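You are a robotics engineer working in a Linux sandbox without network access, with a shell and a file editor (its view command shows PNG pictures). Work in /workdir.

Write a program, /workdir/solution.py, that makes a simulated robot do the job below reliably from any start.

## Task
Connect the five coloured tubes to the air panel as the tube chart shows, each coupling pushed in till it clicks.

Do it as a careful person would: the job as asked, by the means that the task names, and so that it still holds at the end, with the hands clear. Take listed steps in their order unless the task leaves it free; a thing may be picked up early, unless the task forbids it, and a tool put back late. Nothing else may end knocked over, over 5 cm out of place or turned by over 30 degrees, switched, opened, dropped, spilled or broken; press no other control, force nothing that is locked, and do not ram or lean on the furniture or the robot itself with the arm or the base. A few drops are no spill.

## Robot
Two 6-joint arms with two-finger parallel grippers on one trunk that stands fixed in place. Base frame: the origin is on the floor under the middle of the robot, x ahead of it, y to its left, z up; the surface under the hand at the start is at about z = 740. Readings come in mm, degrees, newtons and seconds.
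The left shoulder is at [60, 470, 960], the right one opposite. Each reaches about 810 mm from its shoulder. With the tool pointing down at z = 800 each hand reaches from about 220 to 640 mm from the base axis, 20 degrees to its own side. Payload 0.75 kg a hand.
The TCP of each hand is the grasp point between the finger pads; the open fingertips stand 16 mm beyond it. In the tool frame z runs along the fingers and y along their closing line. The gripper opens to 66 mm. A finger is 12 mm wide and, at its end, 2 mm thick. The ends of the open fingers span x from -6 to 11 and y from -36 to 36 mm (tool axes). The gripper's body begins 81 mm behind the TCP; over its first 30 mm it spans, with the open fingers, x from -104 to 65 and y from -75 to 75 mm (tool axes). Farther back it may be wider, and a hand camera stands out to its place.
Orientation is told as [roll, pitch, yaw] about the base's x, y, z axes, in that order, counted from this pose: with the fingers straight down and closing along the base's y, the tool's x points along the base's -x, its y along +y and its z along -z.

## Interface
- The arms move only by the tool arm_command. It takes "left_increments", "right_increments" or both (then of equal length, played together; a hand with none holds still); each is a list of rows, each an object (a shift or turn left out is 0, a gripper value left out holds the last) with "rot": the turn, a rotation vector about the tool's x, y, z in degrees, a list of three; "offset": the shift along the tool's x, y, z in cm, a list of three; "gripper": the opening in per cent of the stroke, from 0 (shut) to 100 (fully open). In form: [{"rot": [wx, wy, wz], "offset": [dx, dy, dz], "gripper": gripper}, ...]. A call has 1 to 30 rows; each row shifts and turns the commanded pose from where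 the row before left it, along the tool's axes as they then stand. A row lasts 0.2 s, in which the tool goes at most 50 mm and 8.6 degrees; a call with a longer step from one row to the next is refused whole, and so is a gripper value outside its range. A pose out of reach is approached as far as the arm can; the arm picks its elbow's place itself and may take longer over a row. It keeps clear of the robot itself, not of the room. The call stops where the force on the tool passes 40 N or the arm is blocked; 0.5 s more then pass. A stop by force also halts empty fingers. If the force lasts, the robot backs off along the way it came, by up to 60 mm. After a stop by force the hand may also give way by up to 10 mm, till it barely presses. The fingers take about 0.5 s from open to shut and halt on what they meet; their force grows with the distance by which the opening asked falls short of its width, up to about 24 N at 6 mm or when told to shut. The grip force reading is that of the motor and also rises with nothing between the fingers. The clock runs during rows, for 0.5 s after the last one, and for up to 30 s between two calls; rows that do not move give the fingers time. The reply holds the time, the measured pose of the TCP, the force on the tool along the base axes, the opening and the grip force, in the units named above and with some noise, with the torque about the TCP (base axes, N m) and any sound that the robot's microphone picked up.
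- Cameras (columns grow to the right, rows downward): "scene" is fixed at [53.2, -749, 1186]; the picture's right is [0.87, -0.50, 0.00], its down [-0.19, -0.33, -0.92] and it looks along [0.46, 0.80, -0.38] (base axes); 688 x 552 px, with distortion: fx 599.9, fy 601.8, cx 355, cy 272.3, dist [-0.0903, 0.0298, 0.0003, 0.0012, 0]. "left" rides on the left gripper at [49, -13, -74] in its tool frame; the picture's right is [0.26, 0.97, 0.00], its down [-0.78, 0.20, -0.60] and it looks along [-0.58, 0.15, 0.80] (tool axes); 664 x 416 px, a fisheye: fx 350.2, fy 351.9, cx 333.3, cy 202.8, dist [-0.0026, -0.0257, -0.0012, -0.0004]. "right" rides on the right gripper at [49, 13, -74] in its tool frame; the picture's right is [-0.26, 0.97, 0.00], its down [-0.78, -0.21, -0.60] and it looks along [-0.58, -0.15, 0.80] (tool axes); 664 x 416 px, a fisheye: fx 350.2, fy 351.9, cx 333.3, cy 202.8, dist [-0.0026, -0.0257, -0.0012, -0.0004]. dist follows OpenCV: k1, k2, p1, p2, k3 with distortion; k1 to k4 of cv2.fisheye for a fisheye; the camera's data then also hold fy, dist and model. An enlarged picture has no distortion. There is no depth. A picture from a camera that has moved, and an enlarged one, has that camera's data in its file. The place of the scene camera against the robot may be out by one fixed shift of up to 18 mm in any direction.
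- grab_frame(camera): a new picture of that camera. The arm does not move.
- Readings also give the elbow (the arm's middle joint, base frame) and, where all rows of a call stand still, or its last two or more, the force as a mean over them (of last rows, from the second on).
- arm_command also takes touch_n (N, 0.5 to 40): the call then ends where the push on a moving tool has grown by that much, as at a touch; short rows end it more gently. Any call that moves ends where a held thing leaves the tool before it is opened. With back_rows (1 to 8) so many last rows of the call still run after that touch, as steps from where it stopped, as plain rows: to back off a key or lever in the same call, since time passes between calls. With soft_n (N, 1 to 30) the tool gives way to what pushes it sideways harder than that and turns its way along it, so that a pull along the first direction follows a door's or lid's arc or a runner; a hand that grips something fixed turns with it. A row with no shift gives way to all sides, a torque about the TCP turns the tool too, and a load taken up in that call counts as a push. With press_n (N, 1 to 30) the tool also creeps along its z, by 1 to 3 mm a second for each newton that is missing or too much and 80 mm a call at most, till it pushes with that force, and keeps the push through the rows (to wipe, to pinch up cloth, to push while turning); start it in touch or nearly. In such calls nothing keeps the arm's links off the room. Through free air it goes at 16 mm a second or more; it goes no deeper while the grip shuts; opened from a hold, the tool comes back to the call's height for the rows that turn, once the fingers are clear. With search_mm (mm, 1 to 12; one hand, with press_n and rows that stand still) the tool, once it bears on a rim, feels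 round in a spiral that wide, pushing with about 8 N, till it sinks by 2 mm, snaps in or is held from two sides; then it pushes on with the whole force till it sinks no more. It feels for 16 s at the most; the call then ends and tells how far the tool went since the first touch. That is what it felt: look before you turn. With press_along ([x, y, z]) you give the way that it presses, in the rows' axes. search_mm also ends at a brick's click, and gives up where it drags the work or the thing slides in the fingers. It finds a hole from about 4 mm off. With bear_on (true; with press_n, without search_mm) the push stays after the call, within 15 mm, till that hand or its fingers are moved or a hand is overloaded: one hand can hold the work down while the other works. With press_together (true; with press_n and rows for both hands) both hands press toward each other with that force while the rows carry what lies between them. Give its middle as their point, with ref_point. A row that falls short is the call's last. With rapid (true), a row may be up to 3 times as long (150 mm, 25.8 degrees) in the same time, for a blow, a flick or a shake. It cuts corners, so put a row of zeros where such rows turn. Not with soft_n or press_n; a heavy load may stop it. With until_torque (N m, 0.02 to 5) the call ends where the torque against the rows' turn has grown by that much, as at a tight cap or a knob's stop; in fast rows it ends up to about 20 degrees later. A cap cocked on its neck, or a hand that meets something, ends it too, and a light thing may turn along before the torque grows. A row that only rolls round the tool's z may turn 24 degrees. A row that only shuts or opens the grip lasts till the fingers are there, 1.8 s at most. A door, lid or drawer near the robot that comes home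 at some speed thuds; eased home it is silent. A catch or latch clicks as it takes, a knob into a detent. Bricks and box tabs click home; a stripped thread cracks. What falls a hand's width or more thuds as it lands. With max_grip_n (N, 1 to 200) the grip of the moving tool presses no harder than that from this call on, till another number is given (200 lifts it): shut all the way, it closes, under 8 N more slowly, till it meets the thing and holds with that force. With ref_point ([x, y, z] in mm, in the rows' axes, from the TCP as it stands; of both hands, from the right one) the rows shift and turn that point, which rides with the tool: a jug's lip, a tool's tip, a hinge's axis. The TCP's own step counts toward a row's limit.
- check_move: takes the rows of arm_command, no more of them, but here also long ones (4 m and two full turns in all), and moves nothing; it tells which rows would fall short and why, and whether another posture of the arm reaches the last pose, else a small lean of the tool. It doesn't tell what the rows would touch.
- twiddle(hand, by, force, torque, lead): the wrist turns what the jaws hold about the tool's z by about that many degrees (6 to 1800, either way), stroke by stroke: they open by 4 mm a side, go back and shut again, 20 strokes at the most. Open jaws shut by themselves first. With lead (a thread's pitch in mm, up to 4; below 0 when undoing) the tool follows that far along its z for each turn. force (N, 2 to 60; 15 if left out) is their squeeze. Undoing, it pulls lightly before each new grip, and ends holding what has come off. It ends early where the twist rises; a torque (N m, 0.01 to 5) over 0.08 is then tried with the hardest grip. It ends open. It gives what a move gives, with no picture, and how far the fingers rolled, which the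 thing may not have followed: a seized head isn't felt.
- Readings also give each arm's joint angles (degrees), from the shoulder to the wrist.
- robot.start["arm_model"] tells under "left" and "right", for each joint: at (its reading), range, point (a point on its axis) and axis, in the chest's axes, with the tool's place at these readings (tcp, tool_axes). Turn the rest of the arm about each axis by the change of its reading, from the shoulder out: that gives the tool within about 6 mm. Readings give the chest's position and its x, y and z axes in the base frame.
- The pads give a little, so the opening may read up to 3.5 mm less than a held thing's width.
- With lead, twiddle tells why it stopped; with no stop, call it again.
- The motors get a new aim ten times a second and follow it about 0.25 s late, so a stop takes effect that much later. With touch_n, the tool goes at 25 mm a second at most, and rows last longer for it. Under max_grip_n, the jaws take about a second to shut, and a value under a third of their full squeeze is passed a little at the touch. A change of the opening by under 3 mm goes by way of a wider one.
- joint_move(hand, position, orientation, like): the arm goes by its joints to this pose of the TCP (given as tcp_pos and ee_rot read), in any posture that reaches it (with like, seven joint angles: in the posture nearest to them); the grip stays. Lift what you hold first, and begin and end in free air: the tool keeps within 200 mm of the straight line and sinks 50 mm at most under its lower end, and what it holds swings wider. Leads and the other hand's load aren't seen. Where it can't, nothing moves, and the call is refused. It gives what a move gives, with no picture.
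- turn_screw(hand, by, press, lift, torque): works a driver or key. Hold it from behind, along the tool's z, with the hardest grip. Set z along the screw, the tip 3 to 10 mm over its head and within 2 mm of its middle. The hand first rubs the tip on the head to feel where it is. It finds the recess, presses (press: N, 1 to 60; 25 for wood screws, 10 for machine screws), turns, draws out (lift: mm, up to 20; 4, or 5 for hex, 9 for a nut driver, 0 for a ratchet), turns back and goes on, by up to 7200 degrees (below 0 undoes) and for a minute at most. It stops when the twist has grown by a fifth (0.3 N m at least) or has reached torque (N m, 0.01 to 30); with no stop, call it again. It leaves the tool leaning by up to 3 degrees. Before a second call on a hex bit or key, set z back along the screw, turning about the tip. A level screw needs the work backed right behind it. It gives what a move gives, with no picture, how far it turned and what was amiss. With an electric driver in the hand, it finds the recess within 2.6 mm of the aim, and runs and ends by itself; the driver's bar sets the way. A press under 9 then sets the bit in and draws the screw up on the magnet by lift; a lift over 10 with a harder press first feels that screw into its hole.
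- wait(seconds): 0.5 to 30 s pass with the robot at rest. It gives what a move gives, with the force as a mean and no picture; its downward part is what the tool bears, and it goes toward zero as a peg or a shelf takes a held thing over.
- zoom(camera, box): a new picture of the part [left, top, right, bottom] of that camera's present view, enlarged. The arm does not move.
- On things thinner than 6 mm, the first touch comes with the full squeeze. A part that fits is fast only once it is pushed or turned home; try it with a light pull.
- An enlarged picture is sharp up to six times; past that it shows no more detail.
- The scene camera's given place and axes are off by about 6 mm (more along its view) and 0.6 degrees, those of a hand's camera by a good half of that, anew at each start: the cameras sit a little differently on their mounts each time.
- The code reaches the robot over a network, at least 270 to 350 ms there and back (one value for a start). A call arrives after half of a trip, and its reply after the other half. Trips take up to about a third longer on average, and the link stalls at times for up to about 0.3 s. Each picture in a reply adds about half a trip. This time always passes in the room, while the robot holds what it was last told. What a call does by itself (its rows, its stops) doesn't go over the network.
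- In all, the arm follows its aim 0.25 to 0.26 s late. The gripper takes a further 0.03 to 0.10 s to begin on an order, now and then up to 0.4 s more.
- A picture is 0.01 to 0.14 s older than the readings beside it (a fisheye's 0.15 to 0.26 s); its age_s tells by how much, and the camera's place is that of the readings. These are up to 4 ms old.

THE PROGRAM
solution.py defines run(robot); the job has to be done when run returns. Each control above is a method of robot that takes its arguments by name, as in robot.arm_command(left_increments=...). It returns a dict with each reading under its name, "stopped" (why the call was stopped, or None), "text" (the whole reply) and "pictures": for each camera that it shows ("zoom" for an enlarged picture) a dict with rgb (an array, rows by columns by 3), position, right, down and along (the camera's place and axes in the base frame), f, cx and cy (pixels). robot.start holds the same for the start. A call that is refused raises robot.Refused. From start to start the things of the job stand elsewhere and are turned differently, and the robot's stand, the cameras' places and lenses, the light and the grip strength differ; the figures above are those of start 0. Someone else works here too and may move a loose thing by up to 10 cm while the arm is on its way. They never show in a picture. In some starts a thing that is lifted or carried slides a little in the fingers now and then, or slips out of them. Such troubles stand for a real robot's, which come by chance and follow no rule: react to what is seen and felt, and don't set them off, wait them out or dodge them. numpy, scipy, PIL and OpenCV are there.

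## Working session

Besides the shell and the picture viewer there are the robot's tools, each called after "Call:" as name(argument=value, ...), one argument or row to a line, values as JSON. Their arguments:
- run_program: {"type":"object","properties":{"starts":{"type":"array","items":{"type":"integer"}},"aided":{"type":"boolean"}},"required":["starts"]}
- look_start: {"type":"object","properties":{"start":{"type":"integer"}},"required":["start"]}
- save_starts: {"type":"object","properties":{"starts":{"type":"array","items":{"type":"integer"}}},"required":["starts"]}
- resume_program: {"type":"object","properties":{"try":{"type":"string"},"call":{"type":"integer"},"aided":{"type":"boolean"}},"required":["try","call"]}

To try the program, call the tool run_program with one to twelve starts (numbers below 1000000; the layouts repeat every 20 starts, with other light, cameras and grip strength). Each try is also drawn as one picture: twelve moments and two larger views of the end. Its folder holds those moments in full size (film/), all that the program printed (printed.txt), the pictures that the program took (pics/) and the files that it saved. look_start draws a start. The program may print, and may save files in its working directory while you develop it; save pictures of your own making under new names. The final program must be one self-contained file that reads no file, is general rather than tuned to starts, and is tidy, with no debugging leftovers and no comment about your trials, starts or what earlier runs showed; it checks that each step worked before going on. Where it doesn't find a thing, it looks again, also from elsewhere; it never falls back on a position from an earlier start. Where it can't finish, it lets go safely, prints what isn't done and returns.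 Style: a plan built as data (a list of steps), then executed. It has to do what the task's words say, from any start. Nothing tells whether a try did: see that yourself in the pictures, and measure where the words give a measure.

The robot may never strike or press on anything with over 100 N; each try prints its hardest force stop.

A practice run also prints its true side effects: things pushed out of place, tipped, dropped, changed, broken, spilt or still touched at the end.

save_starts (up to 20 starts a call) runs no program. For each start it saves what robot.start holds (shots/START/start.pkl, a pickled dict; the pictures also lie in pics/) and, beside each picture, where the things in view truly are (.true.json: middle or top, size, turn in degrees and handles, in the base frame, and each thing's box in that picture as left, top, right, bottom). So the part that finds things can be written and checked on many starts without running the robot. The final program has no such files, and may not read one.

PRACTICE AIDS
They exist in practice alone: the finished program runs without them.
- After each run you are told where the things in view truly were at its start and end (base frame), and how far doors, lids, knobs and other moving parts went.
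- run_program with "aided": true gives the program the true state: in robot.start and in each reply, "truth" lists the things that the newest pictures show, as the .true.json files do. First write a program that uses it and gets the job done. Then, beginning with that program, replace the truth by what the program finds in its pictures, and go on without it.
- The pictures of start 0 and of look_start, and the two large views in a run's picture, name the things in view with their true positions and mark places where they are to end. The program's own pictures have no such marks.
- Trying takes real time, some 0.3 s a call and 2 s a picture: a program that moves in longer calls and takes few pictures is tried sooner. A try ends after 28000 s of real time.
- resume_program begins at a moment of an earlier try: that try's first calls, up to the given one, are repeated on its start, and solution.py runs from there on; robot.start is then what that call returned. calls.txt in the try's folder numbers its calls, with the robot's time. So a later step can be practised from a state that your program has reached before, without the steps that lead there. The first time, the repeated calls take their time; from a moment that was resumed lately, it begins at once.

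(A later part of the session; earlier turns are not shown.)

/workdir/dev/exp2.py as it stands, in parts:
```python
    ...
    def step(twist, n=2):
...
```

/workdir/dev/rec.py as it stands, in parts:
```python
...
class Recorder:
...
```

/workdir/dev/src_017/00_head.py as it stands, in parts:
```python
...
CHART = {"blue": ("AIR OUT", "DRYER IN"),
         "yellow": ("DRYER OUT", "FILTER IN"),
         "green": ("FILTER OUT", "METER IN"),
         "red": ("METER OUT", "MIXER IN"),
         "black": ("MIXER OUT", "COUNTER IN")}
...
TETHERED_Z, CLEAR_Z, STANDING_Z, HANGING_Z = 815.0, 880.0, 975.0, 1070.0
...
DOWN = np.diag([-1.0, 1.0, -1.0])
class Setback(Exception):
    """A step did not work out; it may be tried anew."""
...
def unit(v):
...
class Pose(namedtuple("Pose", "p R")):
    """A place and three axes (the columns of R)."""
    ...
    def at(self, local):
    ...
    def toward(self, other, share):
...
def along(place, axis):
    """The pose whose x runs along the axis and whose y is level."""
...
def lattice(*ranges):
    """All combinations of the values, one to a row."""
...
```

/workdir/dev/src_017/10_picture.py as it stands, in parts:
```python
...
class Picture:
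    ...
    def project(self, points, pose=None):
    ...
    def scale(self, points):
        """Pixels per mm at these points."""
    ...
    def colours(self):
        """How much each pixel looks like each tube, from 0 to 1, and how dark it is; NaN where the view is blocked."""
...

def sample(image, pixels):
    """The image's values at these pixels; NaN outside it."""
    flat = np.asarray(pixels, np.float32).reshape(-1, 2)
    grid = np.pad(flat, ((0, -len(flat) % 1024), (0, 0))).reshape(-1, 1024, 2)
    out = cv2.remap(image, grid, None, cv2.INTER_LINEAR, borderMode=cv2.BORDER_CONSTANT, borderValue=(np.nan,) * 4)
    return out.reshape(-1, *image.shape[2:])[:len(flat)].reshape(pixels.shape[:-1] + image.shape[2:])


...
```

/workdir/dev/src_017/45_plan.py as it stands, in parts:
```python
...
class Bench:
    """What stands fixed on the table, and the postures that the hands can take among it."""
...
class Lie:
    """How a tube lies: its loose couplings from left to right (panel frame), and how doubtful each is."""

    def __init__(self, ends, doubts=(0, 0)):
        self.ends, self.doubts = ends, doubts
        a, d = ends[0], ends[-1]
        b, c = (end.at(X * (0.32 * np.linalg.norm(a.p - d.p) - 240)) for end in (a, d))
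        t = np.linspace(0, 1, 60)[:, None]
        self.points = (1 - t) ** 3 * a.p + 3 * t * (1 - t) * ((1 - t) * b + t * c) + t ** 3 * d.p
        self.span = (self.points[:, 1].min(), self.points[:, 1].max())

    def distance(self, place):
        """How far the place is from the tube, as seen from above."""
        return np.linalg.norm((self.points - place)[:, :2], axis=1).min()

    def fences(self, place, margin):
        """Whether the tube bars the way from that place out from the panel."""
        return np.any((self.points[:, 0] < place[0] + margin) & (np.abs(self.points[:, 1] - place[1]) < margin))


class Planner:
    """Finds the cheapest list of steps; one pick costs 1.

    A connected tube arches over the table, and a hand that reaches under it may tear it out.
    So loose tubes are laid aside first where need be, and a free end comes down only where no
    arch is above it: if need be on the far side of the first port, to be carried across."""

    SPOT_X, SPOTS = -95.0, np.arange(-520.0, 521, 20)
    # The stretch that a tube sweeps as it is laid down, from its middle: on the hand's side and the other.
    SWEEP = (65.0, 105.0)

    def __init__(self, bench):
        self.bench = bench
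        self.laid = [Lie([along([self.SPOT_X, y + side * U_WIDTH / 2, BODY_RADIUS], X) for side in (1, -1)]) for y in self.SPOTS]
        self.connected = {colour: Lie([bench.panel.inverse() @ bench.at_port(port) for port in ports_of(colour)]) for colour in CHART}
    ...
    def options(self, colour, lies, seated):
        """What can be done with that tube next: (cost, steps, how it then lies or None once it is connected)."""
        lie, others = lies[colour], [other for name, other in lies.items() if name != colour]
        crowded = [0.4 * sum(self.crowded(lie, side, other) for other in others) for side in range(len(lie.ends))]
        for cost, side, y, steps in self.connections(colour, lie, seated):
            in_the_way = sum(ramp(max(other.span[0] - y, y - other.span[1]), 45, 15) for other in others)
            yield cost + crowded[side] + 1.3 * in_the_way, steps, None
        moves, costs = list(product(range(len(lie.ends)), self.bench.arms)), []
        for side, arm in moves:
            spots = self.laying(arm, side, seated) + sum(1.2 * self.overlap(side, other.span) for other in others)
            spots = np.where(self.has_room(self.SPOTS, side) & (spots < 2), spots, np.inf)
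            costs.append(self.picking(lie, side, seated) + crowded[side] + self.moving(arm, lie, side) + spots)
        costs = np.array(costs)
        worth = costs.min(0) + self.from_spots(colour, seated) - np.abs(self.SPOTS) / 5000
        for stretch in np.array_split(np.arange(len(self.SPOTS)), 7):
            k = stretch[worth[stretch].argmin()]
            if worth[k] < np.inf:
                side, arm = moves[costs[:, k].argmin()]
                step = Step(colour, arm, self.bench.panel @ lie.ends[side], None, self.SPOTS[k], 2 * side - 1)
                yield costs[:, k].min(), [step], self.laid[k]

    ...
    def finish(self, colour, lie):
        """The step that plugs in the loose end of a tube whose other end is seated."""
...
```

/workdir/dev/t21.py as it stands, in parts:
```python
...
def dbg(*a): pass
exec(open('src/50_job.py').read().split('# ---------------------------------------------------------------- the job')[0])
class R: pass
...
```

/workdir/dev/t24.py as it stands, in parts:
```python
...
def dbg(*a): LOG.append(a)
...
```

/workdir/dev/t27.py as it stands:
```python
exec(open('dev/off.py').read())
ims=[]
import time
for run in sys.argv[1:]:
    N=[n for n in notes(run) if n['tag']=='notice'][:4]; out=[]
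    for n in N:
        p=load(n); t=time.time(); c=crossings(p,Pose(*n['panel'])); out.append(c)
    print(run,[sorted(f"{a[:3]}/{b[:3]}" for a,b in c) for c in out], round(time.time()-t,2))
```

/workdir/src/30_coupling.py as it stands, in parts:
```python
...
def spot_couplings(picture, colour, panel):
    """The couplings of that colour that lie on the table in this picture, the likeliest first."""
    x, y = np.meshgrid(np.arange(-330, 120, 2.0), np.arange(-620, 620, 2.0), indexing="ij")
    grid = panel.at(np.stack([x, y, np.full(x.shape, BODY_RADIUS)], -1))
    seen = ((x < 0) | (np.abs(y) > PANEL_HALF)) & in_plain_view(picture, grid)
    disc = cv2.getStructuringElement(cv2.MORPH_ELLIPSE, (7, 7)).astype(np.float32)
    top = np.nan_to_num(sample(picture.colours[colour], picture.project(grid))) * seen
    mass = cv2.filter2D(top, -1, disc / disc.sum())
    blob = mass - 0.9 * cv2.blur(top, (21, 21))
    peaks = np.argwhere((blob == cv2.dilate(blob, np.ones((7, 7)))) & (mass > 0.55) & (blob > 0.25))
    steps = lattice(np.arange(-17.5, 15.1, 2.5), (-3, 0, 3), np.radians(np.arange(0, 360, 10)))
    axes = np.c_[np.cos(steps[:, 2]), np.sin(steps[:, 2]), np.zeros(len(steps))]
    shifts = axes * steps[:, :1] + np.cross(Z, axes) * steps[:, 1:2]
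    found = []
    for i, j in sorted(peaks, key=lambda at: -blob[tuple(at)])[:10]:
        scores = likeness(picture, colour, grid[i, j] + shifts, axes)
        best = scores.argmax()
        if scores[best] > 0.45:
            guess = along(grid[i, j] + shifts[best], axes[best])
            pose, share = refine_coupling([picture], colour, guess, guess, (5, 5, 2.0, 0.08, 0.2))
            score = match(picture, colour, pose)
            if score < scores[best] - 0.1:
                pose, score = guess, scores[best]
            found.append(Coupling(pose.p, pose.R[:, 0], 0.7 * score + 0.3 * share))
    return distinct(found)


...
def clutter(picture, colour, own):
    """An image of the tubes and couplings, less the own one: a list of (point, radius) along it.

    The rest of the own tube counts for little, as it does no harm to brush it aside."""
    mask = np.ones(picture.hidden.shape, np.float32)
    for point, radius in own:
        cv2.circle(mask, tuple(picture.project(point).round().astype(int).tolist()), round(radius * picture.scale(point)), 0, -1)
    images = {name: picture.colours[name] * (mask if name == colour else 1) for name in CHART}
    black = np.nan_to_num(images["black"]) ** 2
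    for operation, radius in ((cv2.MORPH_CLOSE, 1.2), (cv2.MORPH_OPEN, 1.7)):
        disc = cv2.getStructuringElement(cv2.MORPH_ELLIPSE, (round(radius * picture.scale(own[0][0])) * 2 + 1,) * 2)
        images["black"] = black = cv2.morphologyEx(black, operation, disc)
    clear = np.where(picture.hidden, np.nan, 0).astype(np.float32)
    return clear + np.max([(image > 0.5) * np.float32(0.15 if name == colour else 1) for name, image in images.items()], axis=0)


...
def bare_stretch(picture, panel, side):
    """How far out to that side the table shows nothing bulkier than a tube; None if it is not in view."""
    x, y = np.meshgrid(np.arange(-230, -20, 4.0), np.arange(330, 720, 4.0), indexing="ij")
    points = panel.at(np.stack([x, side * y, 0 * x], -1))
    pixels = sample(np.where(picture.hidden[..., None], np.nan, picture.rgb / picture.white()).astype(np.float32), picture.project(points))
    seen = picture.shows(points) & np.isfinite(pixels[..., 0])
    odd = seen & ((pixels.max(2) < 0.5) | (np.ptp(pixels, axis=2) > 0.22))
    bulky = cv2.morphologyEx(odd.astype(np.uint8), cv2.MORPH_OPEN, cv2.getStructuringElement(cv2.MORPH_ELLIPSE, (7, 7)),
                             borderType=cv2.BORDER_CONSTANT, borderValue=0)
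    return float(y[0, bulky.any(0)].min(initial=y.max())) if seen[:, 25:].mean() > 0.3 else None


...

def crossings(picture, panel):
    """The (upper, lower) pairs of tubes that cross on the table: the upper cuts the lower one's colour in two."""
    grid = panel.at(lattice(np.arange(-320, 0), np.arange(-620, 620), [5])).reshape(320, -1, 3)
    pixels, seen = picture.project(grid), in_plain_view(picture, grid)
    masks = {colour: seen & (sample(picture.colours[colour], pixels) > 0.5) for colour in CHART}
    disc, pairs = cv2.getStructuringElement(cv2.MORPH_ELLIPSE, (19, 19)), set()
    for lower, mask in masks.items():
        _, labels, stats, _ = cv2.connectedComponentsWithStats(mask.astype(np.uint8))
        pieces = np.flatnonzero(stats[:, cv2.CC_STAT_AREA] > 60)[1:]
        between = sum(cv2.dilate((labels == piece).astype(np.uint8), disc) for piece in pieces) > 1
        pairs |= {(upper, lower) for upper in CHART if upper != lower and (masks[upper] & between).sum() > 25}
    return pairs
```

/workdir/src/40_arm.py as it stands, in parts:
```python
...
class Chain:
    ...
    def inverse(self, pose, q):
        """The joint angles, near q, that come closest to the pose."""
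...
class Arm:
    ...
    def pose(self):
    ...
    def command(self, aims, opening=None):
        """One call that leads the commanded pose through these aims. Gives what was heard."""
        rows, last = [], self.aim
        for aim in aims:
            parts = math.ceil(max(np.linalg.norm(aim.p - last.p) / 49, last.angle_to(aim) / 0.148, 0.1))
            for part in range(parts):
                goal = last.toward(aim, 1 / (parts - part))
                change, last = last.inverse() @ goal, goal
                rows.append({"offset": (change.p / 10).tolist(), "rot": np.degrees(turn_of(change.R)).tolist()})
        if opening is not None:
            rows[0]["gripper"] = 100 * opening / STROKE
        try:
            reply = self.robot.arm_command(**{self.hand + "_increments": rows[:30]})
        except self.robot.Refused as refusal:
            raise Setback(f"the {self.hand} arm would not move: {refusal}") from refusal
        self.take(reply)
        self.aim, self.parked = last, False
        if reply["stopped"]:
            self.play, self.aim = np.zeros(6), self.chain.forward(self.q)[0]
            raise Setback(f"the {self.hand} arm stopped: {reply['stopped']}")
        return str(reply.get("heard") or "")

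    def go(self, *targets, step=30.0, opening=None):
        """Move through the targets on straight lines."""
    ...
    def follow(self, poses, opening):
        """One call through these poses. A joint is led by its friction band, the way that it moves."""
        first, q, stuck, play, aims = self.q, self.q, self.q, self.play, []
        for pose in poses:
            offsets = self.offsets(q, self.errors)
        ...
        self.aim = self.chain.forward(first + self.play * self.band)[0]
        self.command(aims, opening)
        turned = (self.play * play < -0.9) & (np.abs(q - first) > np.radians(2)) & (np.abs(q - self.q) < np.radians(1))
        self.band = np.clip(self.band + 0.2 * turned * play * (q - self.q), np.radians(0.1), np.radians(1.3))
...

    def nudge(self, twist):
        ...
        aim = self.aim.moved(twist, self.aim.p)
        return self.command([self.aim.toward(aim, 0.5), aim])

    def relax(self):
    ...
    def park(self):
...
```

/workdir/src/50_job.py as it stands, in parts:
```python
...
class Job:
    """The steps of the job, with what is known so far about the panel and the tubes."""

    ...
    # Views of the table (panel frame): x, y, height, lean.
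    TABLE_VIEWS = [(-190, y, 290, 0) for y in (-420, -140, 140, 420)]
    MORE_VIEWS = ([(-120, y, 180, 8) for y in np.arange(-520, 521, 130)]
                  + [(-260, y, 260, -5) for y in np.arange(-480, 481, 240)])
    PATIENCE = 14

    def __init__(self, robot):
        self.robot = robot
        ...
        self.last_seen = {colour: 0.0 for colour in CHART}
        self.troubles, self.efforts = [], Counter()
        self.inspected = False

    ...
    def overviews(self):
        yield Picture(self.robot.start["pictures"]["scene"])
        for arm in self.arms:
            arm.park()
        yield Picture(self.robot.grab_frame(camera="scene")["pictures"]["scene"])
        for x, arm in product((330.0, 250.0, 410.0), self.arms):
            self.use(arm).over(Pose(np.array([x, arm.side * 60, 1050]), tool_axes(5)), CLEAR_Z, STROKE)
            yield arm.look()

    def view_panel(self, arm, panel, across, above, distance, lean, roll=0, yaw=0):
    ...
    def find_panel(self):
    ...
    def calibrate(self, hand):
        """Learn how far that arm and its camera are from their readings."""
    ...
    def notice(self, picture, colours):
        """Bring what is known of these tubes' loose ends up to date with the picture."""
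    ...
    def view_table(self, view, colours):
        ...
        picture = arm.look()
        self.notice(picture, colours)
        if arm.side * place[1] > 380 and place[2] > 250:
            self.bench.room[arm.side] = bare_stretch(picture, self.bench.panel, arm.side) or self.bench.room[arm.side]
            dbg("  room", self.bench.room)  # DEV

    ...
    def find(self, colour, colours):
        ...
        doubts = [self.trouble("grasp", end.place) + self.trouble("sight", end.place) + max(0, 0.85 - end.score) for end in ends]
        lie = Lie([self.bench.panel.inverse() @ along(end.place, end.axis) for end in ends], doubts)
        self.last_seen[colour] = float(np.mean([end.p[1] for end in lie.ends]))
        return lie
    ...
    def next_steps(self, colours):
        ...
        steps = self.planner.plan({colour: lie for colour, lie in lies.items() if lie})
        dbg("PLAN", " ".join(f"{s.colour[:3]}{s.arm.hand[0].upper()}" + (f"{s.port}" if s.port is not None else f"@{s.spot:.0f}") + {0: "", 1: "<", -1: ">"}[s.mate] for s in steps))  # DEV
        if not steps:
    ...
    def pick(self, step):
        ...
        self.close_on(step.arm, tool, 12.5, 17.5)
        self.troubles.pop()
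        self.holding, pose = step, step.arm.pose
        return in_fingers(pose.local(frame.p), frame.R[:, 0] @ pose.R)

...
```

View /workdir/v/a.png

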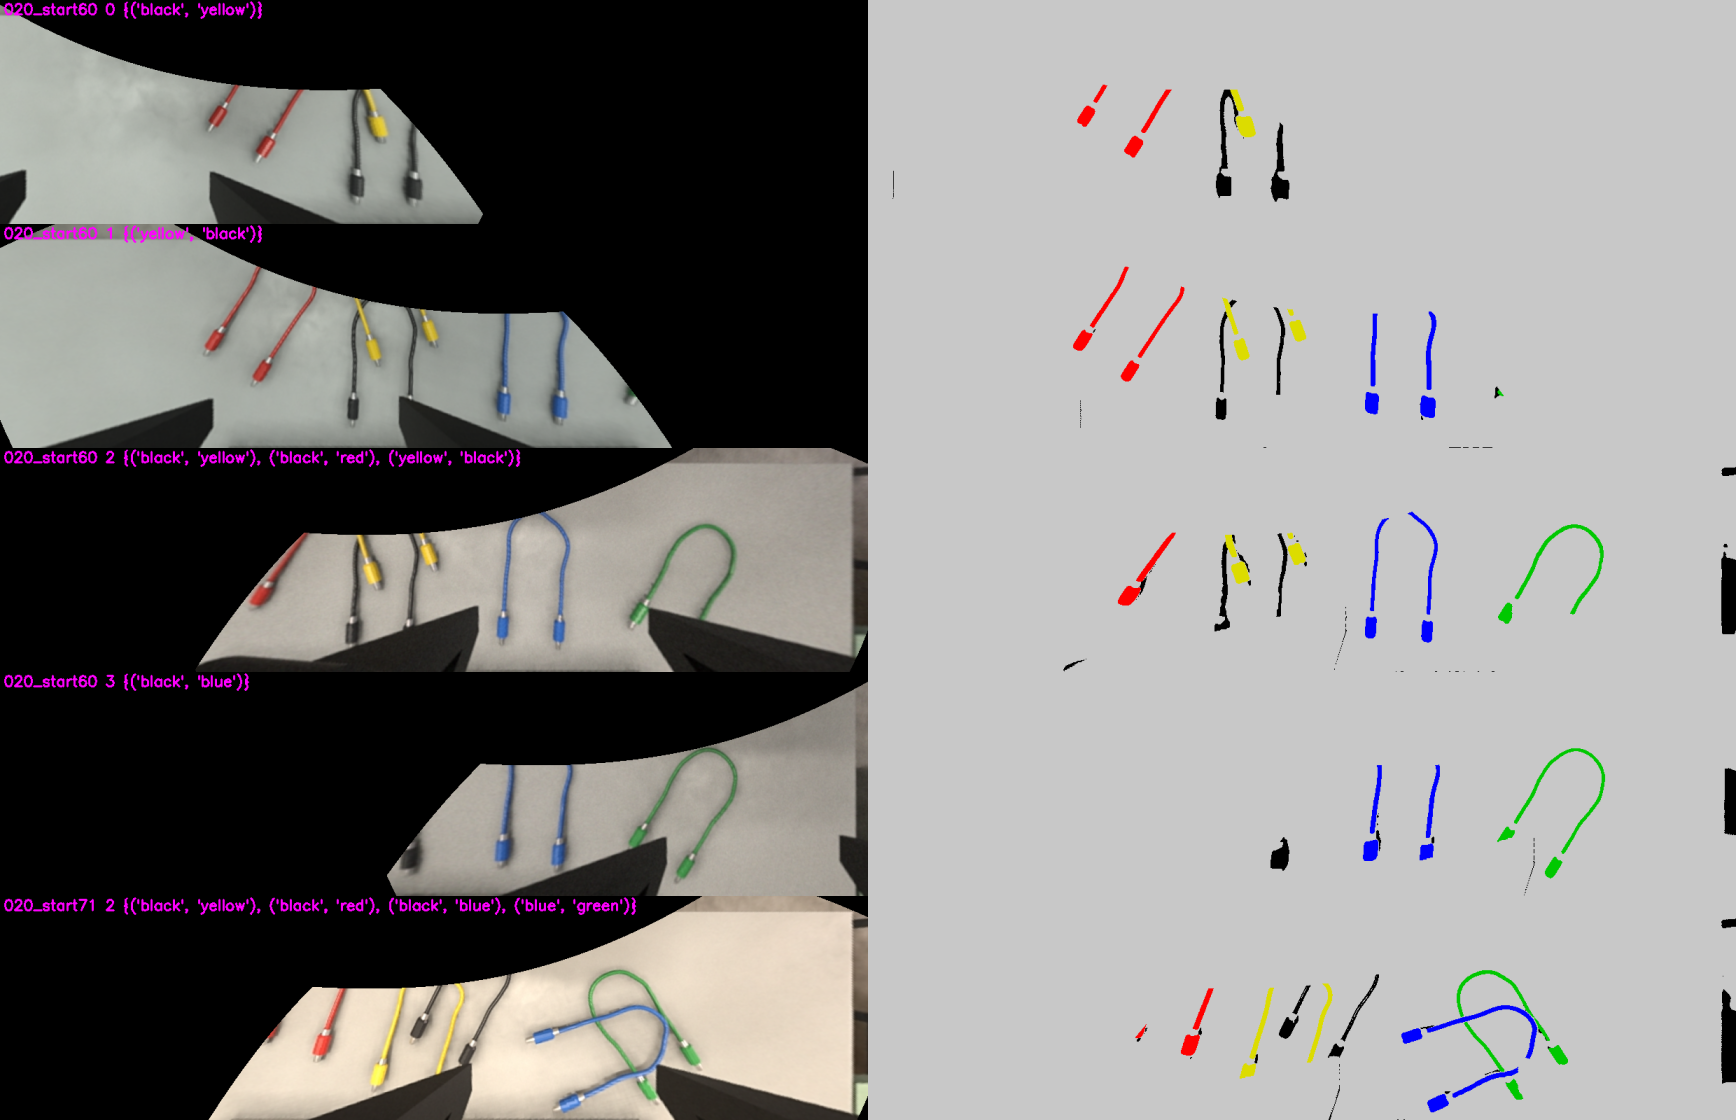

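```bash
cd /workdir; python3 - <<'E'
p='src/30_coupling.py'; s=open(p).read()
a=s.index("def crossings(")
s=s[:a]+'''def crossings(picture, panel):
    """The (upper, lower) pairs of tubes that cross on the table: the upper cuts the lower one's colour in two."""
    def pieces(colour, least):
        mask = (steep & (sample(picture.colours[colour], pixels) > 0.5)).astype(np.uint8)
        _, labels, stats, _ = cv2.connectedComponentsWithStats(cv2.morphologyEx(mask, cv2.MORPH_OPEN, disc(1)))
        return [(labels == k).astype(np.uint8) for k in np.flatnonzero(stats[:, cv2.CC_STAT_AREA] > least)[1:]]

    grid = panel.at(lattice(np.arange(-300, 0), np.arange(-620, 620), [5])).reshape(300, -1, 3)
    pixels, steep = picture.project(grid), unit(picture.pose.p - grid)[..., 2] > 0.8
    tubes = {colour: sum(pieces(colour, 160)) for colour in CHART}
    cuts = {colour: sum(cv2.dilate(piece, disc(9)) for piece in pieces(colour, 60)) > 1 for colour in CHART}
    return {(upper, lower) for upper, lower in permutations(CHART, 2) if np.sum(tubes[upper] * cuts[lower]) > 40}
'''
s=s.replace('''    disc = cv2.getStructuringElement(cv2.MORPH_ELLIPSE, (7, 7)).astype(np.float32)
''','')
s=s.replace("mass = cv2.filter2D(top, -1, disc / disc.sum())","mass = cv2.filter2D(top, -1, disc(3) / disc(3).sum())")
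s=s.replace('''        disc = cv2.getStructuringElement(cv2.MORPH_ELLIPSE, (round(radius * picture.scale(own[0][0])) * 2 + 1,) * 2)
        images["black"] = black = cv2.morphologyEx(black, operation, disc)
''','''        images["black"] = black = cv2.morphologyEx(black, operation, disc(round(radius * picture.scale(own[0][0]))))
''')
s=s.replace('''    bulky = cv2.morphologyEx(odd.astype(np.uint8), cv2.MORPH_OPEN, cv2.getStructuringElement(cv2.MORPH_ELLIPSE, (7, 7)),
                             borderType=cv2.BORDER_CONSTANT, borderValue=0)
''','''    bulky = cv2.morphologyEx(odd.astype(np.uint8), cv2.MORPH_OPEN, disc(3), borderType=cv2.BORDER_CONSTANT, borderValue=0)
''')
s=s.replace("np.float32(0.15 if name == colour else 1)","np.float32(0.1 if name == colour else 1)")
open(p,'w').write(s)
p='src/10_picture.py'; s=open(p).read()
s=s.replace('''def sample(image, pixels):''','''def disc(radius):
    return cv2.getStructuringElement(cv2.MORPH_ELLIPSE, (2 * radius + 1,) * 2)


def sample(image, pixels):''')
open(p,'w').write(s)
E
python3 dev/t27.py $(cd runs; ls -d 016_* 017_start2* 017_start3[23689] 020_*)
cat > dev/exp21.py <<'E'

def run(robot):
    robot = Recorder(robot)
    job = Job(robot)
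    try:
        job.find_panel(); job.calibrate("left"); job.calibrate("right")
        job.bench = Bench(job.arms, job.calibration.panel)
        for y in (-420, -280, -140, 0, 140, 280, 420):
            job.view_table((-215, y, 290, -14), [])
    except Setback as s:
        print("FAIL", s)
    finally:
        finish(job)
E
dev/mk.sh dev/exp21.py
```

```text
016_start20 [[], [], [], []] 0.1
016_start21 [[], [], [], []] 0.09
016_start22 [[], ['bla/blu'], [], []] 0.09
016_start23 [[], [], [], []] 0.1
016_start25 [[], [], [], []] 0.1
016_start26 [[], [], [], []] 0.09
016_start28 [[], [], [], []] 0.1
016_start35 [[], [], [], []] 0.09
017_start24 [[], [], [], []] 0.13
017_start27 [[], [], [], []] 0.09
017_start29 [[], [], [], []] 0.11
017_start32 [[], [], [], []] 0.09
017_start33 [[], [], ['bla/blu', 'blu/bla'], []] 0.1
017_start36 [[], [], [], []] 0.09
017_start38 [[], ['yel/bla'], [], []] 0.1
017_start39 [[], [], [], []] 0.11
020_start60 [[], [], [], []] 0.1
020_start66 [[], [], [], []] 0.1
020_start69 [[], [], [], []] 0.1
020_start70 [[], [], [], []] 0.1
020_start71 [[], [], ['blu/gre'], ['blu/gre']] 0.1
020_start72 [[], [], [], []] 0.1
020_start74 [[], [], [], []] 0.1
020_start77 [[], [], [], []] 0.1
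built
```

Call:
run_program(
  starts=[86,90,91,94,98,93],
  aided=true,
)

```text
start 86: the program ran to its end; ended at 87 s after 53 calls; force stops 0; side effects: none; picture: runs/021_start86/film.png
truly, at the start (base frame, mm): blue tube middle [278.0, 107.0, 744.0]; blue coupling middle [377.0, 151.0, 748.0], turned -88.0 degrees; blue coupling middle [382.0, 71.0, 748.0], turned -88.0 degrees; yellow tube middle [372.0, -83.0, 746.0]; yellow coupling middle [476.0, -36.0, 748.0], turned -109.0 degrees; yellow coupling middle [450.0, -111.0, 748.0], turned -110.0 degrees; green tube middle [380.0, 394.0, 744.0]; green coupling middle [488.0, 409.0, 748.0], turned -104.0 degrees; green coupling middle [469.0, 331.0, 748.0], turned -104.0 degrees; red tube middle [284.0, -144.0, 745.0]; red coupling middle [376.0, -87.0, 749.0], turned -80.0 degrees; red coupling middle [391.0, -166.0, 748.0], turned -81.0 degrees; black tube middle [391.0, 164.0, 744.0]; black coupling middle [500.0, 163.0, 748.0], turned -113.0 degrees; black coupling middle [469.0, 89.0, 748.0], turned -113.0 degrees
truly, at the end (base frame, mm): blue tube middle [278.0, 107.0, 744.0]; blue coupling middle [377.0, 151.0, 748.0], turned -88.0 degrees; blue coupling middle [382.0, 71.0, 748.0], turned -88.0 degrees; yellow tube middle [372.0, -83.0, 746.0]; yellow coupling middle [476.0, -36.0, 748.0], turned -109.0 degrees; yellow coupling middle [450.0, -111.0, 748.0], turned -110.0 degrees; green tube middle [380.0, 394.0, 744.0]; green coupling middle [488.0, 409.0, 748.0], turned -104.0 degrees; green coupling middle [469.0, 331.0, 748.0], turned -104.0 degrees; red tube middle [284.0, -144.0, 745.0]; red coupling middle [376.0, -87.0, 749.0], turned -80.0 degrees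; red coupling middle [391.0, -166.0, 748.0], turned -81.0 degrees; black tube middle [391.0, 164.0, 744.0]; black coupling middle [500.0, 163.0, 748.0], turned -113.0 degrees; black coupling middle [469.0, 89.0, 748.0], turned -113.0 degrees; red cassette middle [400.0, -700.0, 756.0], turned -110.0 degrees

start 90: the program ran to its end; ended at 95 s after 54 calls; force stops 0; side effects: none; picture: runs/021_start90/film.png
truly, at the start (base frame, mm): blue tube middle [348.0, 34.0, 744.0]; blue coupling middle [437.0, 97.0, 748.0], turned -76.0 degrees; blue coupling middle [456.0, 19.0, 748.0], turned -76.0 degrees; yellow tube middle [324.0, -164.0, 747.0]; yellow coupling middle [418.0, -108.0, 749.0], turned -80.0 degrees; yellow coupling middle [431.0, -193.0, 748.0], turned -84.0 degrees; green tube middle [409.0, 232.0, 744.0]; green coupling middle [517.0, 219.0, 748.0], turned -118.0 degrees; green coupling middle [479.0, 149.0, 748.0], turned -118.0 degrees; red tube middle [370.0, -359.0, 744.0]; red coupling middle [474.0, -392.0, 748.0], turned -129.0 degrees; red coupling middle [423.0, -454.0, 748.0], turned -129.0 degrees; black tube middle [381.0, -97.0, 744.0]; black coupling middle [480.0, -45.0, 748.0], turned -83.0 degrees; black coupling middle [484.0, -126.0, 748.0], turned -82.0 degrees
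truly, at the end (base frame, mm): blue tube middle [348.0, 34.0, 744.0]; blue coupling middle [437.0, 97.0, 748.0], turned -76.0 degrees; blue coupling middle [456.0, 19.0, 748.0], turned -76.0 degrees; yellow tube middle [324.0, -164.0, 747.0]; yellow coupling middle [418.0, -108.0, 749.0], turned -80.0 degrees; yellow coupling middle [431.0, -193.0, 748.0], turned -84.0 degrees; green tube middle [409.0, 232.0, 744.0]; green coupling middle [517.0, 219.0, 748.0], turned -118.0 degrees; green coupling middle [479.0, 149.0, 748.0], turned -118.0 degrees; red tube middle [370.0, -359.0, 744.0]; red coupling middle [474.0, -392.0, 748.0], turned -129.0 degrees; red coupling middle [423.0, -454.0, 748.0], turned -129.0 degrees; black tube middle [381.0, -97.0, 744.0]; black coupling middle [480.0, -45.0, 748.0], turned -83.0 degrees; black coupling middle [484.0, -126.0, 748.0], turned -82.0 degrees

start 91: the program ran to its end; ended at 88 s after 54 calls; force stops 0; side effects: none; picture: runs/021_start91/film.png
truly, at the start (base frame, mm): blue tube middle [438.0, 266.0, 751.0]; blue coupling middle [523.0, 191.0, 749.0], turned -153.0 degrees; blue coupling middle [429.0, 154.0, 749.0], turned -162.0 degrees; yellow tube middle [397.0, -12.0, 744.0]; yellow coupling middle [505.0, -1.0, 748.0], turned -106.0 degrees; yellow coupling middle [483.0, -78.0, 748.0], turned -106.0 degrees; green tube middle [397.0, 276.0, 744.0]; green coupling middle [456.0, 364.0, 748.0], turned -57.0 degrees; green coupling middle [504.0, 303.0, 748.0], turned -56.0 degrees; red tube middle [333.0, -167.0, 744.0]; red coupling middle [442.0, -159.0, 748.0], turned -108.0 degrees; red coupling middle [417.0, -235.0, 748.0], turned -108.0 degrees; black tube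 middle [347.0, 59.0, 746.0]; black coupling middle [456.0, 46.0, 748.0], turned -117.0 degrees; black coupling middle [418.0, -21.0, 749.0], turned -116.0 degrees; tube chart middle [785.0, 61.0, 903.0], turned -88.0 degrees
truly, at the end (base frame, mm): blue tube middle [438.0, 266.0, 751.0]; blue coupling middle [523.0, 191.0, 749.0], turned -153.0 degrees; blue coupling middle [429.0, 154.0, 749.0], turned -162.0 degrees; yellow tube middle [397.0, -12.0, 744.0]; yellow coupling middle [505.0, -1.0, 748.0], turned -106.0 degrees; yellow coupling middle [483.0, -78.0, 748.0], turned -106.0 degrees; green tube middle [397.0, 276.0, 744.0]; green coupling middle [456.0, 364.0, 748.0], turned -57.0 degrees; green coupling middle [504.0, 303.0, 748.0], turned -56.0 degrees; red tube middle [333.0, -167.0, 744.0]; red coupling middle [442.0, -159.0, 748.0], turned -108.0 degrees; red coupling middle [417.0, -235.0, 748.0], turned -108.0 degrees; black tube middle [347.0, 59.0, 746.0]; black coupling middle [456.0, 46.0, 748.0], turned -117.0 degrees; black coupling middle [418.0, -21.0, 749.0], turned -116.0 degrees; red cassette middle [400.0, -750.0, 756.0], turned -110.0 degrees

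start 94: the program ran to its end; ended at 84 s after 53 calls; force stops 0; side effects: none; picture: runs/021_start94/film.png
truly, at the start (base frame, mm): blue tube middle [277.0, 40.0, 747.0]; blue coupling middle [381.0, 83.0, 748.0], turned -90.0 degrees; blue coupling middle [374.0, -19.0, 749.0], turned -100.0 degrees; yellow tube middle [385.0, -135.0, 744.0]; yellow coupling middle [478.0, -77.0, 748.0], turned -80.0 degrees; yellow coupling middle [492.0, -156.0, 748.0], turned -80.0 degrees; green tube middle [400.0, 308.0, 744.0]; green coupling middle [503.0, 344.0, 748.0], turned -92.0 degrees; green coupling middle [500.0, 265.0, 748.0], turned -92.0 degrees; red tube middle [433.0, -377.0, 744.0]; red coupling middle [514.0, -304.0, 748.0], turned -70.0 degrees; red coupling middle [542.0, -379.0, 748.0], turned -70.0 degrees; black tube middle [339.0, 4.0, 744.0]; black coupling middle [440.0, 44.0, 748.0], turned -91.0 degrees; black coupling middle [439.0, -37.0, 748.0], turned -89.0 degrees
truly, at the end (base frame, mm): blue tube middle [277.0, 40.0, 747.0]; blue coupling middle [381.0, 83.0, 748.0], turned -90.0 degrees; blue coupling middle [374.0, -19.0, 749.0], turned -100.0 degrees; yellow tube middle [385.0, -135.0, 744.0]; yellow coupling middle [478.0, -77.0, 748.0], turned -80.0 degrees; yellow coupling middle [492.0, -156.0, 748.0], turned -80.0 degrees; green tube middle [400.0, 308.0, 744.0]; green coupling middle [503.0, 344.0, 748.0], turned -92.0 degrees; green coupling middle [500.0, 265.0, 748.0], turned -92.0 degrees; red tube middle [433.0, -377.0, 744.0]; red coupling middle [514.0, -304.0, 748.0], turned -70.0 degrees; red coupling middle [542.0, -379.0, 748.0], turned -70.0 degrees; black tube middle [339.0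, 4.0, 744.0]; black coupling middle [440.0, 44.0, 748.0], turned -91.0 degrees; black coupling middle [439.0, -37.0, 748.0], turned -89.0 degrees; red cassette middle [400.0, -750.0, 756.0], turned -110.0 degrees

start 98: the program ran to its end; ended at 92 s after 54 calls; force stops 0; side effects: none; picture: runs/021_start98/film.png
truly, at the start (base frame, mm): blue tube middle [366.0, 13.0, 744.0]; blue coupling middle [459.0, 70.0, 748.0], turned -80.0 degrees; blue coupling middle [472.0, -9.0, 748.0], turned -80.0 degrees; yellow tube middle [331.0, -352.0, 745.0]; yellow coupling middle [390.0, -262.0, 748.0], turned -55.0 degrees; yellow coupling middle [437.0, -325.0, 748.0], turned -54.0 degrees; green tube middle [431.0, 191.0, 744.0]; green coupling middle [521.0, 251.0, 748.0], turned -78.0 degrees; green coupling middle [538.0, 173.0, 748.0], turned -78.0 degrees; red tube middle [322.0, -513.0, 744.0]; red coupling middle [394.0, -430.0, 748.0], turned -62.0 degrees; red coupling middle [431.0, -501.0, 748.0], turned -62.0 degrees; black tube middle [391.0, -243.0, 744.0]; black coupling middle [471.0, -170.0, 748.0], turned -69.0 degrees; black coupling middle [499.0, -245.0, 748.0], turned -69.0 degrees
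truly, at the end (base frame, mm): blue tube middle [366.0, 13.0, 744.0]; blue coupling middle [459.0, 70.0, 748.0], turned -80.0 degrees; blue coupling middle [472.0, -9.0, 748.0], turned -80.0 degrees; yellow tube middle [331.0, -352.0, 745.0]; yellow coupling middle [390.0, -262.0, 748.0], turned -55.0 degrees; yellow coupling middle [437.0, -325.0, 748.0], turned -54.0 degrees; green tube middle [431.0, 191.0, 744.0]; green coupling middle [521.0, 251.0, 748.0], turned -78.0 degrees; green coupling middle [538.0, 173.0, 748.0], turned -78.0 degrees; red tube middle [322.0, -513.0, 744.0]; red coupling middle [394.0, -430.0, 748.0], turned -62.0 degrees; red coupling middle [431.0, -501.0, 748.0], turned -62.0 degrees; black tube middle [391.0, -243.0, 744.0]; black coupling middle [471.0, -170.0, 748.0], turned -69.0 degrees; black coupling middle [499.0, -245.0, 748.0], turned -69.0 degrees

start 93: the program ran to its end; ended at 89 s after 53 calls; force stops 0; side effects: none; picture: runs/021_start93/film.png
truly, at the start (base frame, mm): blue tube middle [262.0, 2.0, 744.0]; blue coupling middle [365.0, 39.0, 748.0], turned -92.0 degrees; blue coupling middle [363.0, -41.0, 748.0], turned -91.0 degrees; yellow tube middle [313.0, -220.0, 744.0]; yellow coupling middle [402.0, -157.0, 748.0], turned -76.0 degrees; yellow coupling middle [421.0, -234.0, 748.0], turned -76.0 degrees; green tube middle [307.0, 279.0, 744.0]; green coupling middle [414.0, 301.0, 748.0], turned -100.0 degrees; green coupling middle [400.0, 222.0, 748.0], turned -100.0 degrees; red tube middle [284.0, -404.0, 744.0]; red coupling middle [372.0, -339.0, 748.0], turned -75.0 degrees; red coupling middle [392.0, -417.0, 748.0], turned -75.0 degrees; black tube middle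 [345.0, 3.0, 749.0]; black coupling middle [448.0, 24.0, 748.0], turned -102.0 degrees; black coupling middle [433.0, -55.0, 748.0], turned -101.0 degrees; tube chart middle [756.0, -5.0, 903.0], turned -91.0 degrees
truly, at the end (base frame, mm): blue tube middle [262.0, 2.0, 744.0]; blue coupling middle [365.0, 39.0, 748.0], turned -92.0 degrees; blue coupling middle [363.0, -41.0, 748.0], turned -91.0 degrees; yellow tube middle [313.0, -220.0, 744.0]; yellow coupling middle [402.0, -157.0, 748.0], turned -76.0 degrees; yellow coupling middle [421.0, -234.0, 748.0], turned -76.0 degrees; green tube middle [307.0, 279.0, 744.0]; green coupling middle [414.0, 301.0, 748.0], turned -100.0 degrees; green coupling middle [400.0, 222.0, 748.0], turned -100.0 degrees; red tube middle [284.0, -404.0, 744.0]; red coupling middle [372.0, -339.0, 748.0], turned -75.0 degrees; red coupling middle [392.0, -417.0, 748.0], turned -75.0 degrees; black tube middle [345.0, 3.0, 749.0]; black coupling middle [448.0, 24.0, 748.0], turned -102.0 degrees; black coupling middle [433.0, -55.0, 748.0], turned -101.0 degrees; red cassette middle [350.0, -800.0, 756.0], turned -110.0 degrees
```

```bash
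cd /workdir; sed -i "s/\[:4\]; out/[:7]; out/" dev/t27.py; python3 dev/t27.py $(cd runs; ls -d 021_*); python3 dev/t28.py "[('021_start86',[2,4]),('021_start90',[3]),('021_start94',[3]),('021_start98',[2]),('021_start93',[3]),('021_start91',[3])]"
```

```text
021_start86 [['red/yel'], ['red/yel'], ['blu/bla', 'red/yel'], ['blu/bla', 'red/yel'], ['blu/bla'], ['blu/bla'], []] 0.09
021_start90 [[], ['yel/bla'], ['yel/bla'], ['yel/bla'], ['yel/bla'], [], []] 0.1
021_start91 [[], [], ['bla/yel'], ['bla/yel'], ['bla/yel', 'blu/gre'], ['blu/gre'], []] 0.09
021_start93 [[], [], ['bla/blu'], ['bla/blu'], ['bla/blu'], ['bla/blu'], []] 0.09
021_start94 [[], [], ['blu/bla'], ['blu/bla'], ['blu/bla'], [], []] 0.09
021_start98 [[], [], ['yel/bla'], ['yel/bla'], [], [], []] 0.1
```

View /workdir/v/a.png

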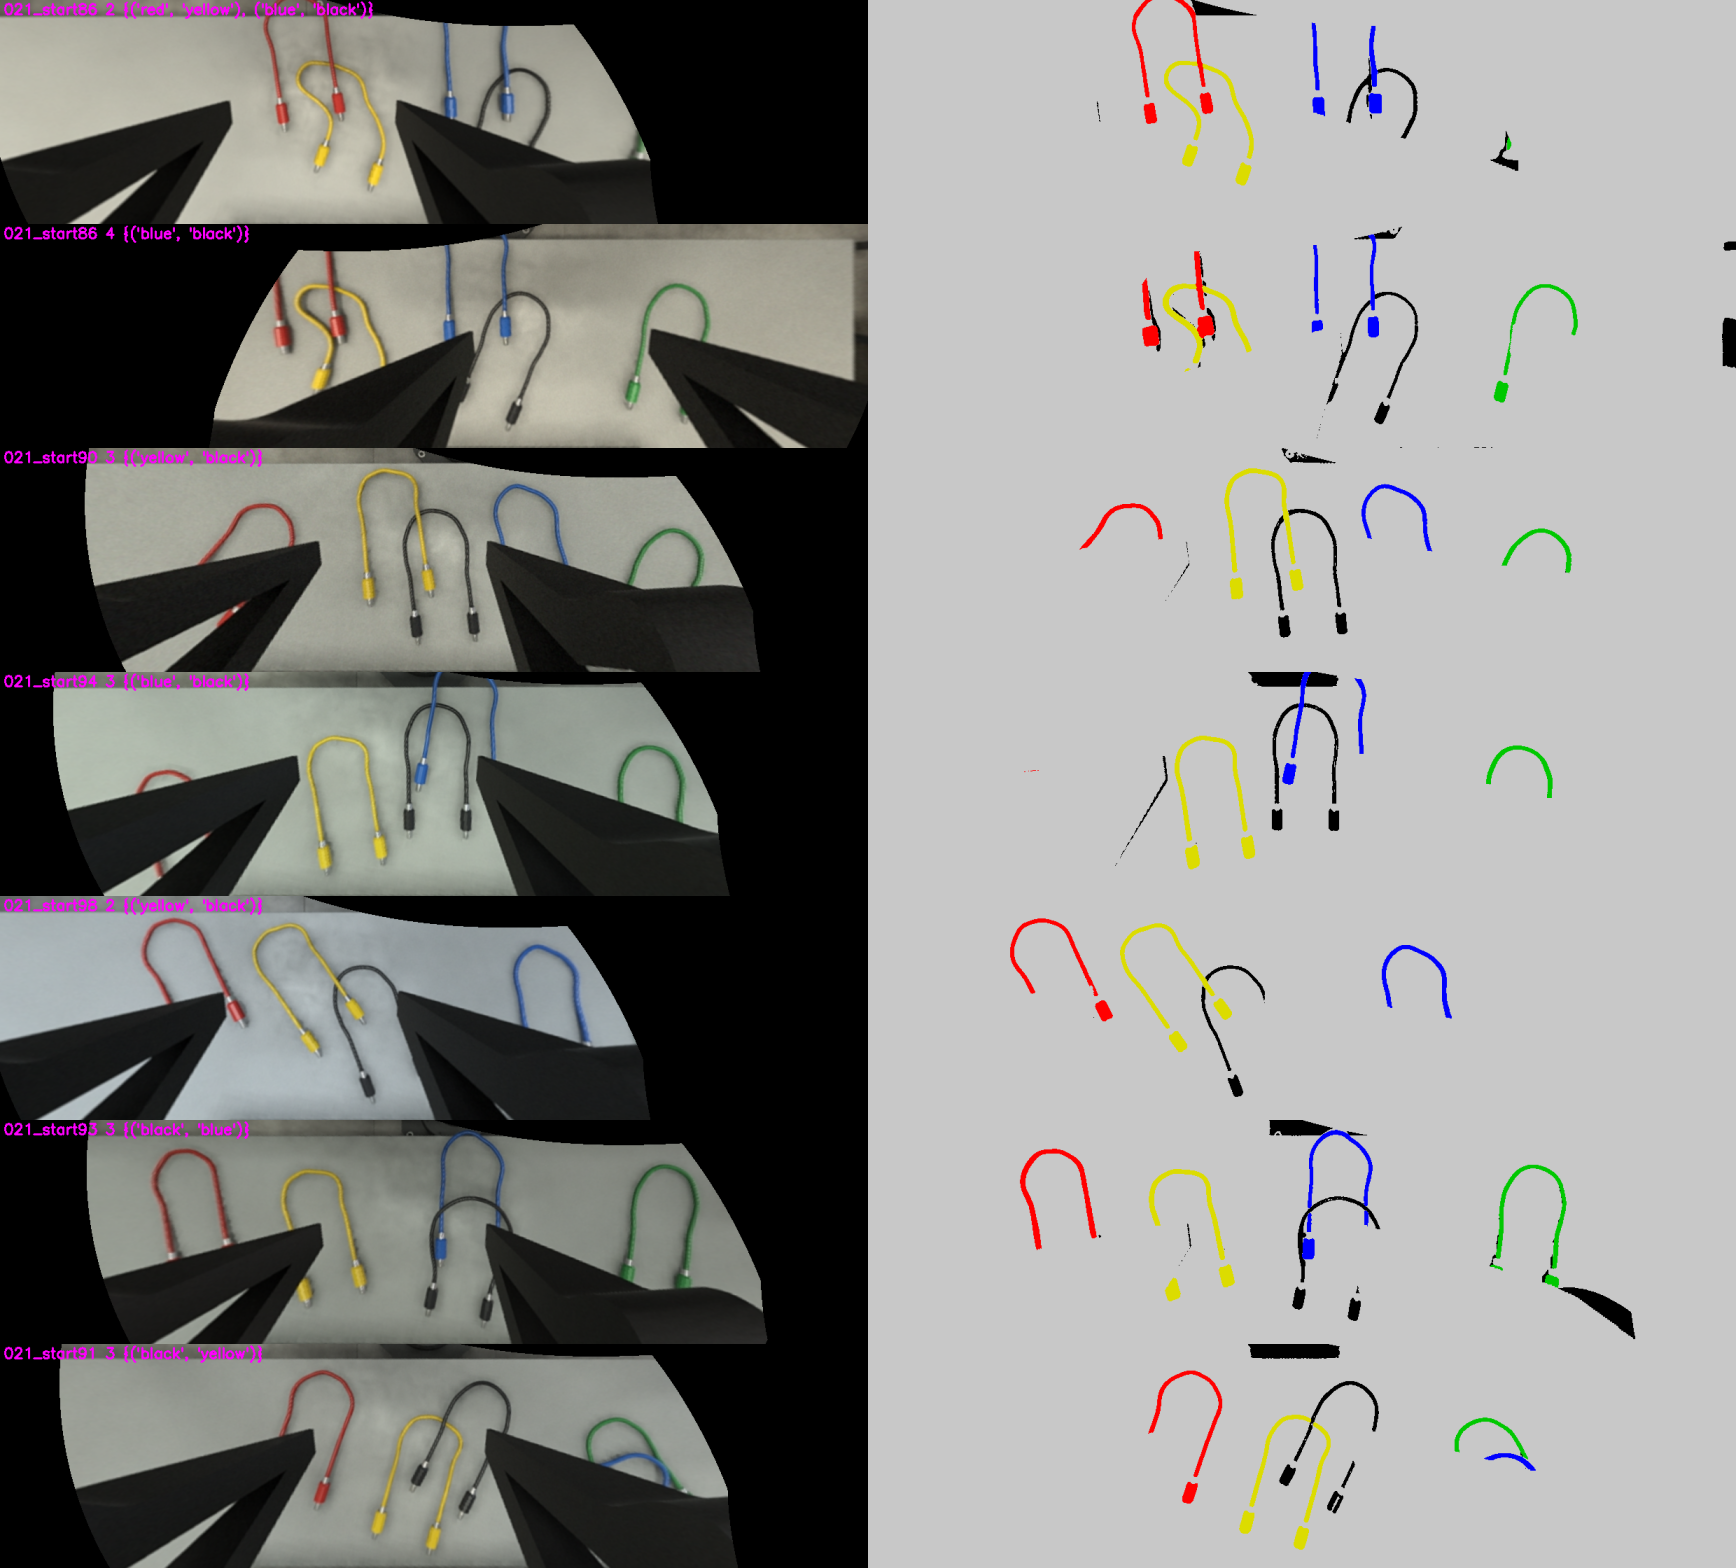

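```bash
cd /workdir; python3 - <<'E'
p='src/45_plan.py'; s=open(p).read()
def rep(a,b):
    global s
    assert s.count(a)==1,(a,s.count(a)); s=s.replace(a,b)
rep('''    """How a tube lies: its loose couplings from left to right (panel frame), and how doubtful each is."""

    def __init__(self, ends, doubts=(0, 0)):
        self.ends, self.doubts = ends, doubts
''','''    """How a tube lies: its loose couplings from left to right (panel frame), how doubtful each is, the colours it lies on."""

    def __init__(self, ends, doubts=(0, 0), lies_on=()):
        self.ends, self.doubts, self.lies_on = ends, doubts, lies_on
''')
rep('''        crowded = [0.4 * sum(self.crowded(lie, side, other) for other in others) for side in range(len(lie.ends))]
''','''        buried = 2.5 * sum(colour in other.lies_on for other in others) * (lie not in self.laid)
        crowded = [buried + 0.4 * sum(self.crowded(lie, side, other) for other in others) for side in range(len(lie.ends))]
''')
rep('''    arch is above it: if need be on the far side of the first port, to be carried across."""''','''    arch is above it: if need be on the far side of the first port, to be carried across.
    Of two tubes that cross, the upper is taken first."""''')
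open(p,'w').write(s)

p='src/50_job.py'; s=open(p).read()
rep('''    TABLE_VIEWS = [(-190, y, 290, 0) for y in (-420, -140, 140, 420)]
''','''    TABLE_VIEWS = [(-215, y, 290, -14) if k % 2 else (-190, y, 290, 0) for k, y in enumerate(range(-420, 421, 140))]
''')
rep("self.troubles, self.efforts = [], Counter()","self.troubles, self.efforts, self.crossed = [], Counter(), set()")
rep('''        self.notice(picture, colours)
        if arm.side''','''        self.notice(picture, colours)
        self.crossed |= crossings(picture, self.bench.panel)
        if arm.side''')
rep('''        lie = Lie([self.bench.panel.inverse() @ along(end.place, end.axis) for end in ends], doubts)
''','''        lies_on = [lower for upper, lower in self.crossed if upper == colour]
        lie = Lie([self.bench.panel.inverse() @ along(end.place, end.axis) for end in ends], doubts, lies_on)
''')
rep('''        self.troubles.pop()
''','''        self.troubles.pop()
        self.crossed = {pair for pair in self.crossed if step.colour not in pair}
''')
rep('''        dbg("PLAN", " ".join(''','''        dbg("PLAN", [f"{a[:3]}/{b[:3]}" for a, b in self.crossed if a in loose and b in loose], " ".join(''')
rep('''        for arm in self.arms:
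            arm.park()


def run''','''        for arm in self.arms:
            arm.park()
        for arm in self.arms:
            arm.go(Pose(np.array([320.0, arm.side * 220, HANGING_Z]), DOWN))


def run''')
open(p,'w').write(s)

p='src/40_arm.py'; s=open(p).read()
rep('''        """One call that leads the commanded pose through these aims. Gives what was heard."""''','''        """One call that leads the commanded pose through these aims. Gives the reply."""''')
rep('''            raise Setback(f"the {self.hand} arm stopped: {reply['stopped']}")
        return str(reply.get("heard") or "")
''','''        return reply
''')
rep('''        self.command(aims, opening)
''','''        if stopped := self.command(aims, opening)["stopped"]:
            raise Setback(f"the {self.hand} arm {stopped}")
''')
rep('''        return self.command([self.aim.toward(aim, 0.5), aim])
''','''        return str(self.command([self.aim.toward(aim, 0.5), aim]).get("heard") or "")
''')
open(p,'w').write(s)
E
cat dev/t24.py | head -40; dev/build.sh
```

```text
exec(open('dev/off.py').read())
import time
LOG=[]
def dbg(*a): LOG.append(a)
class R: pass
L=pickle.load(open('dev/layouts.pkl','rb'))
for S in map(int,sys.argv[1:] or range(20)):
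    s=pickle.load(open(f'shots/{S}/start.pkl','rb')); r=R(); r.start=s
    arms=[Arm(r,h) for h in SIDES]; panel=Pose(*L[S]['panel']).shifted(10*X); b=Bench(arms,panel); b.room={1:590,-1:680}
    lies={}
    for c,ends in L[S]['ends'].items():
        E=[panel.inverse()@along(p,d*np.sign(d[0])) for p,d in ends]; left=np.cross(Z,sum(e.R[:,0] for e in E))
        lies[c]=Lie(sorted(E,key=lambda e:-e.at(-60*X)@left))
    t=time.time(); P=Planner(b); steps=P.plan(lies)
    print(S,f"{time.time()-t:.1f}s cost {LOG[-1][2]:.1f} n {LOG[-1][3]}:",' '.join(f"{s.colour[:3]}{s.arm.hand[0].upper()}"+(f"{s.port}" if s.port is not None else f"@{s.spot:.0f}")+{0:"",1:"<",-1:">"}[s.mate] for s in steps))
1823 solution.py
```

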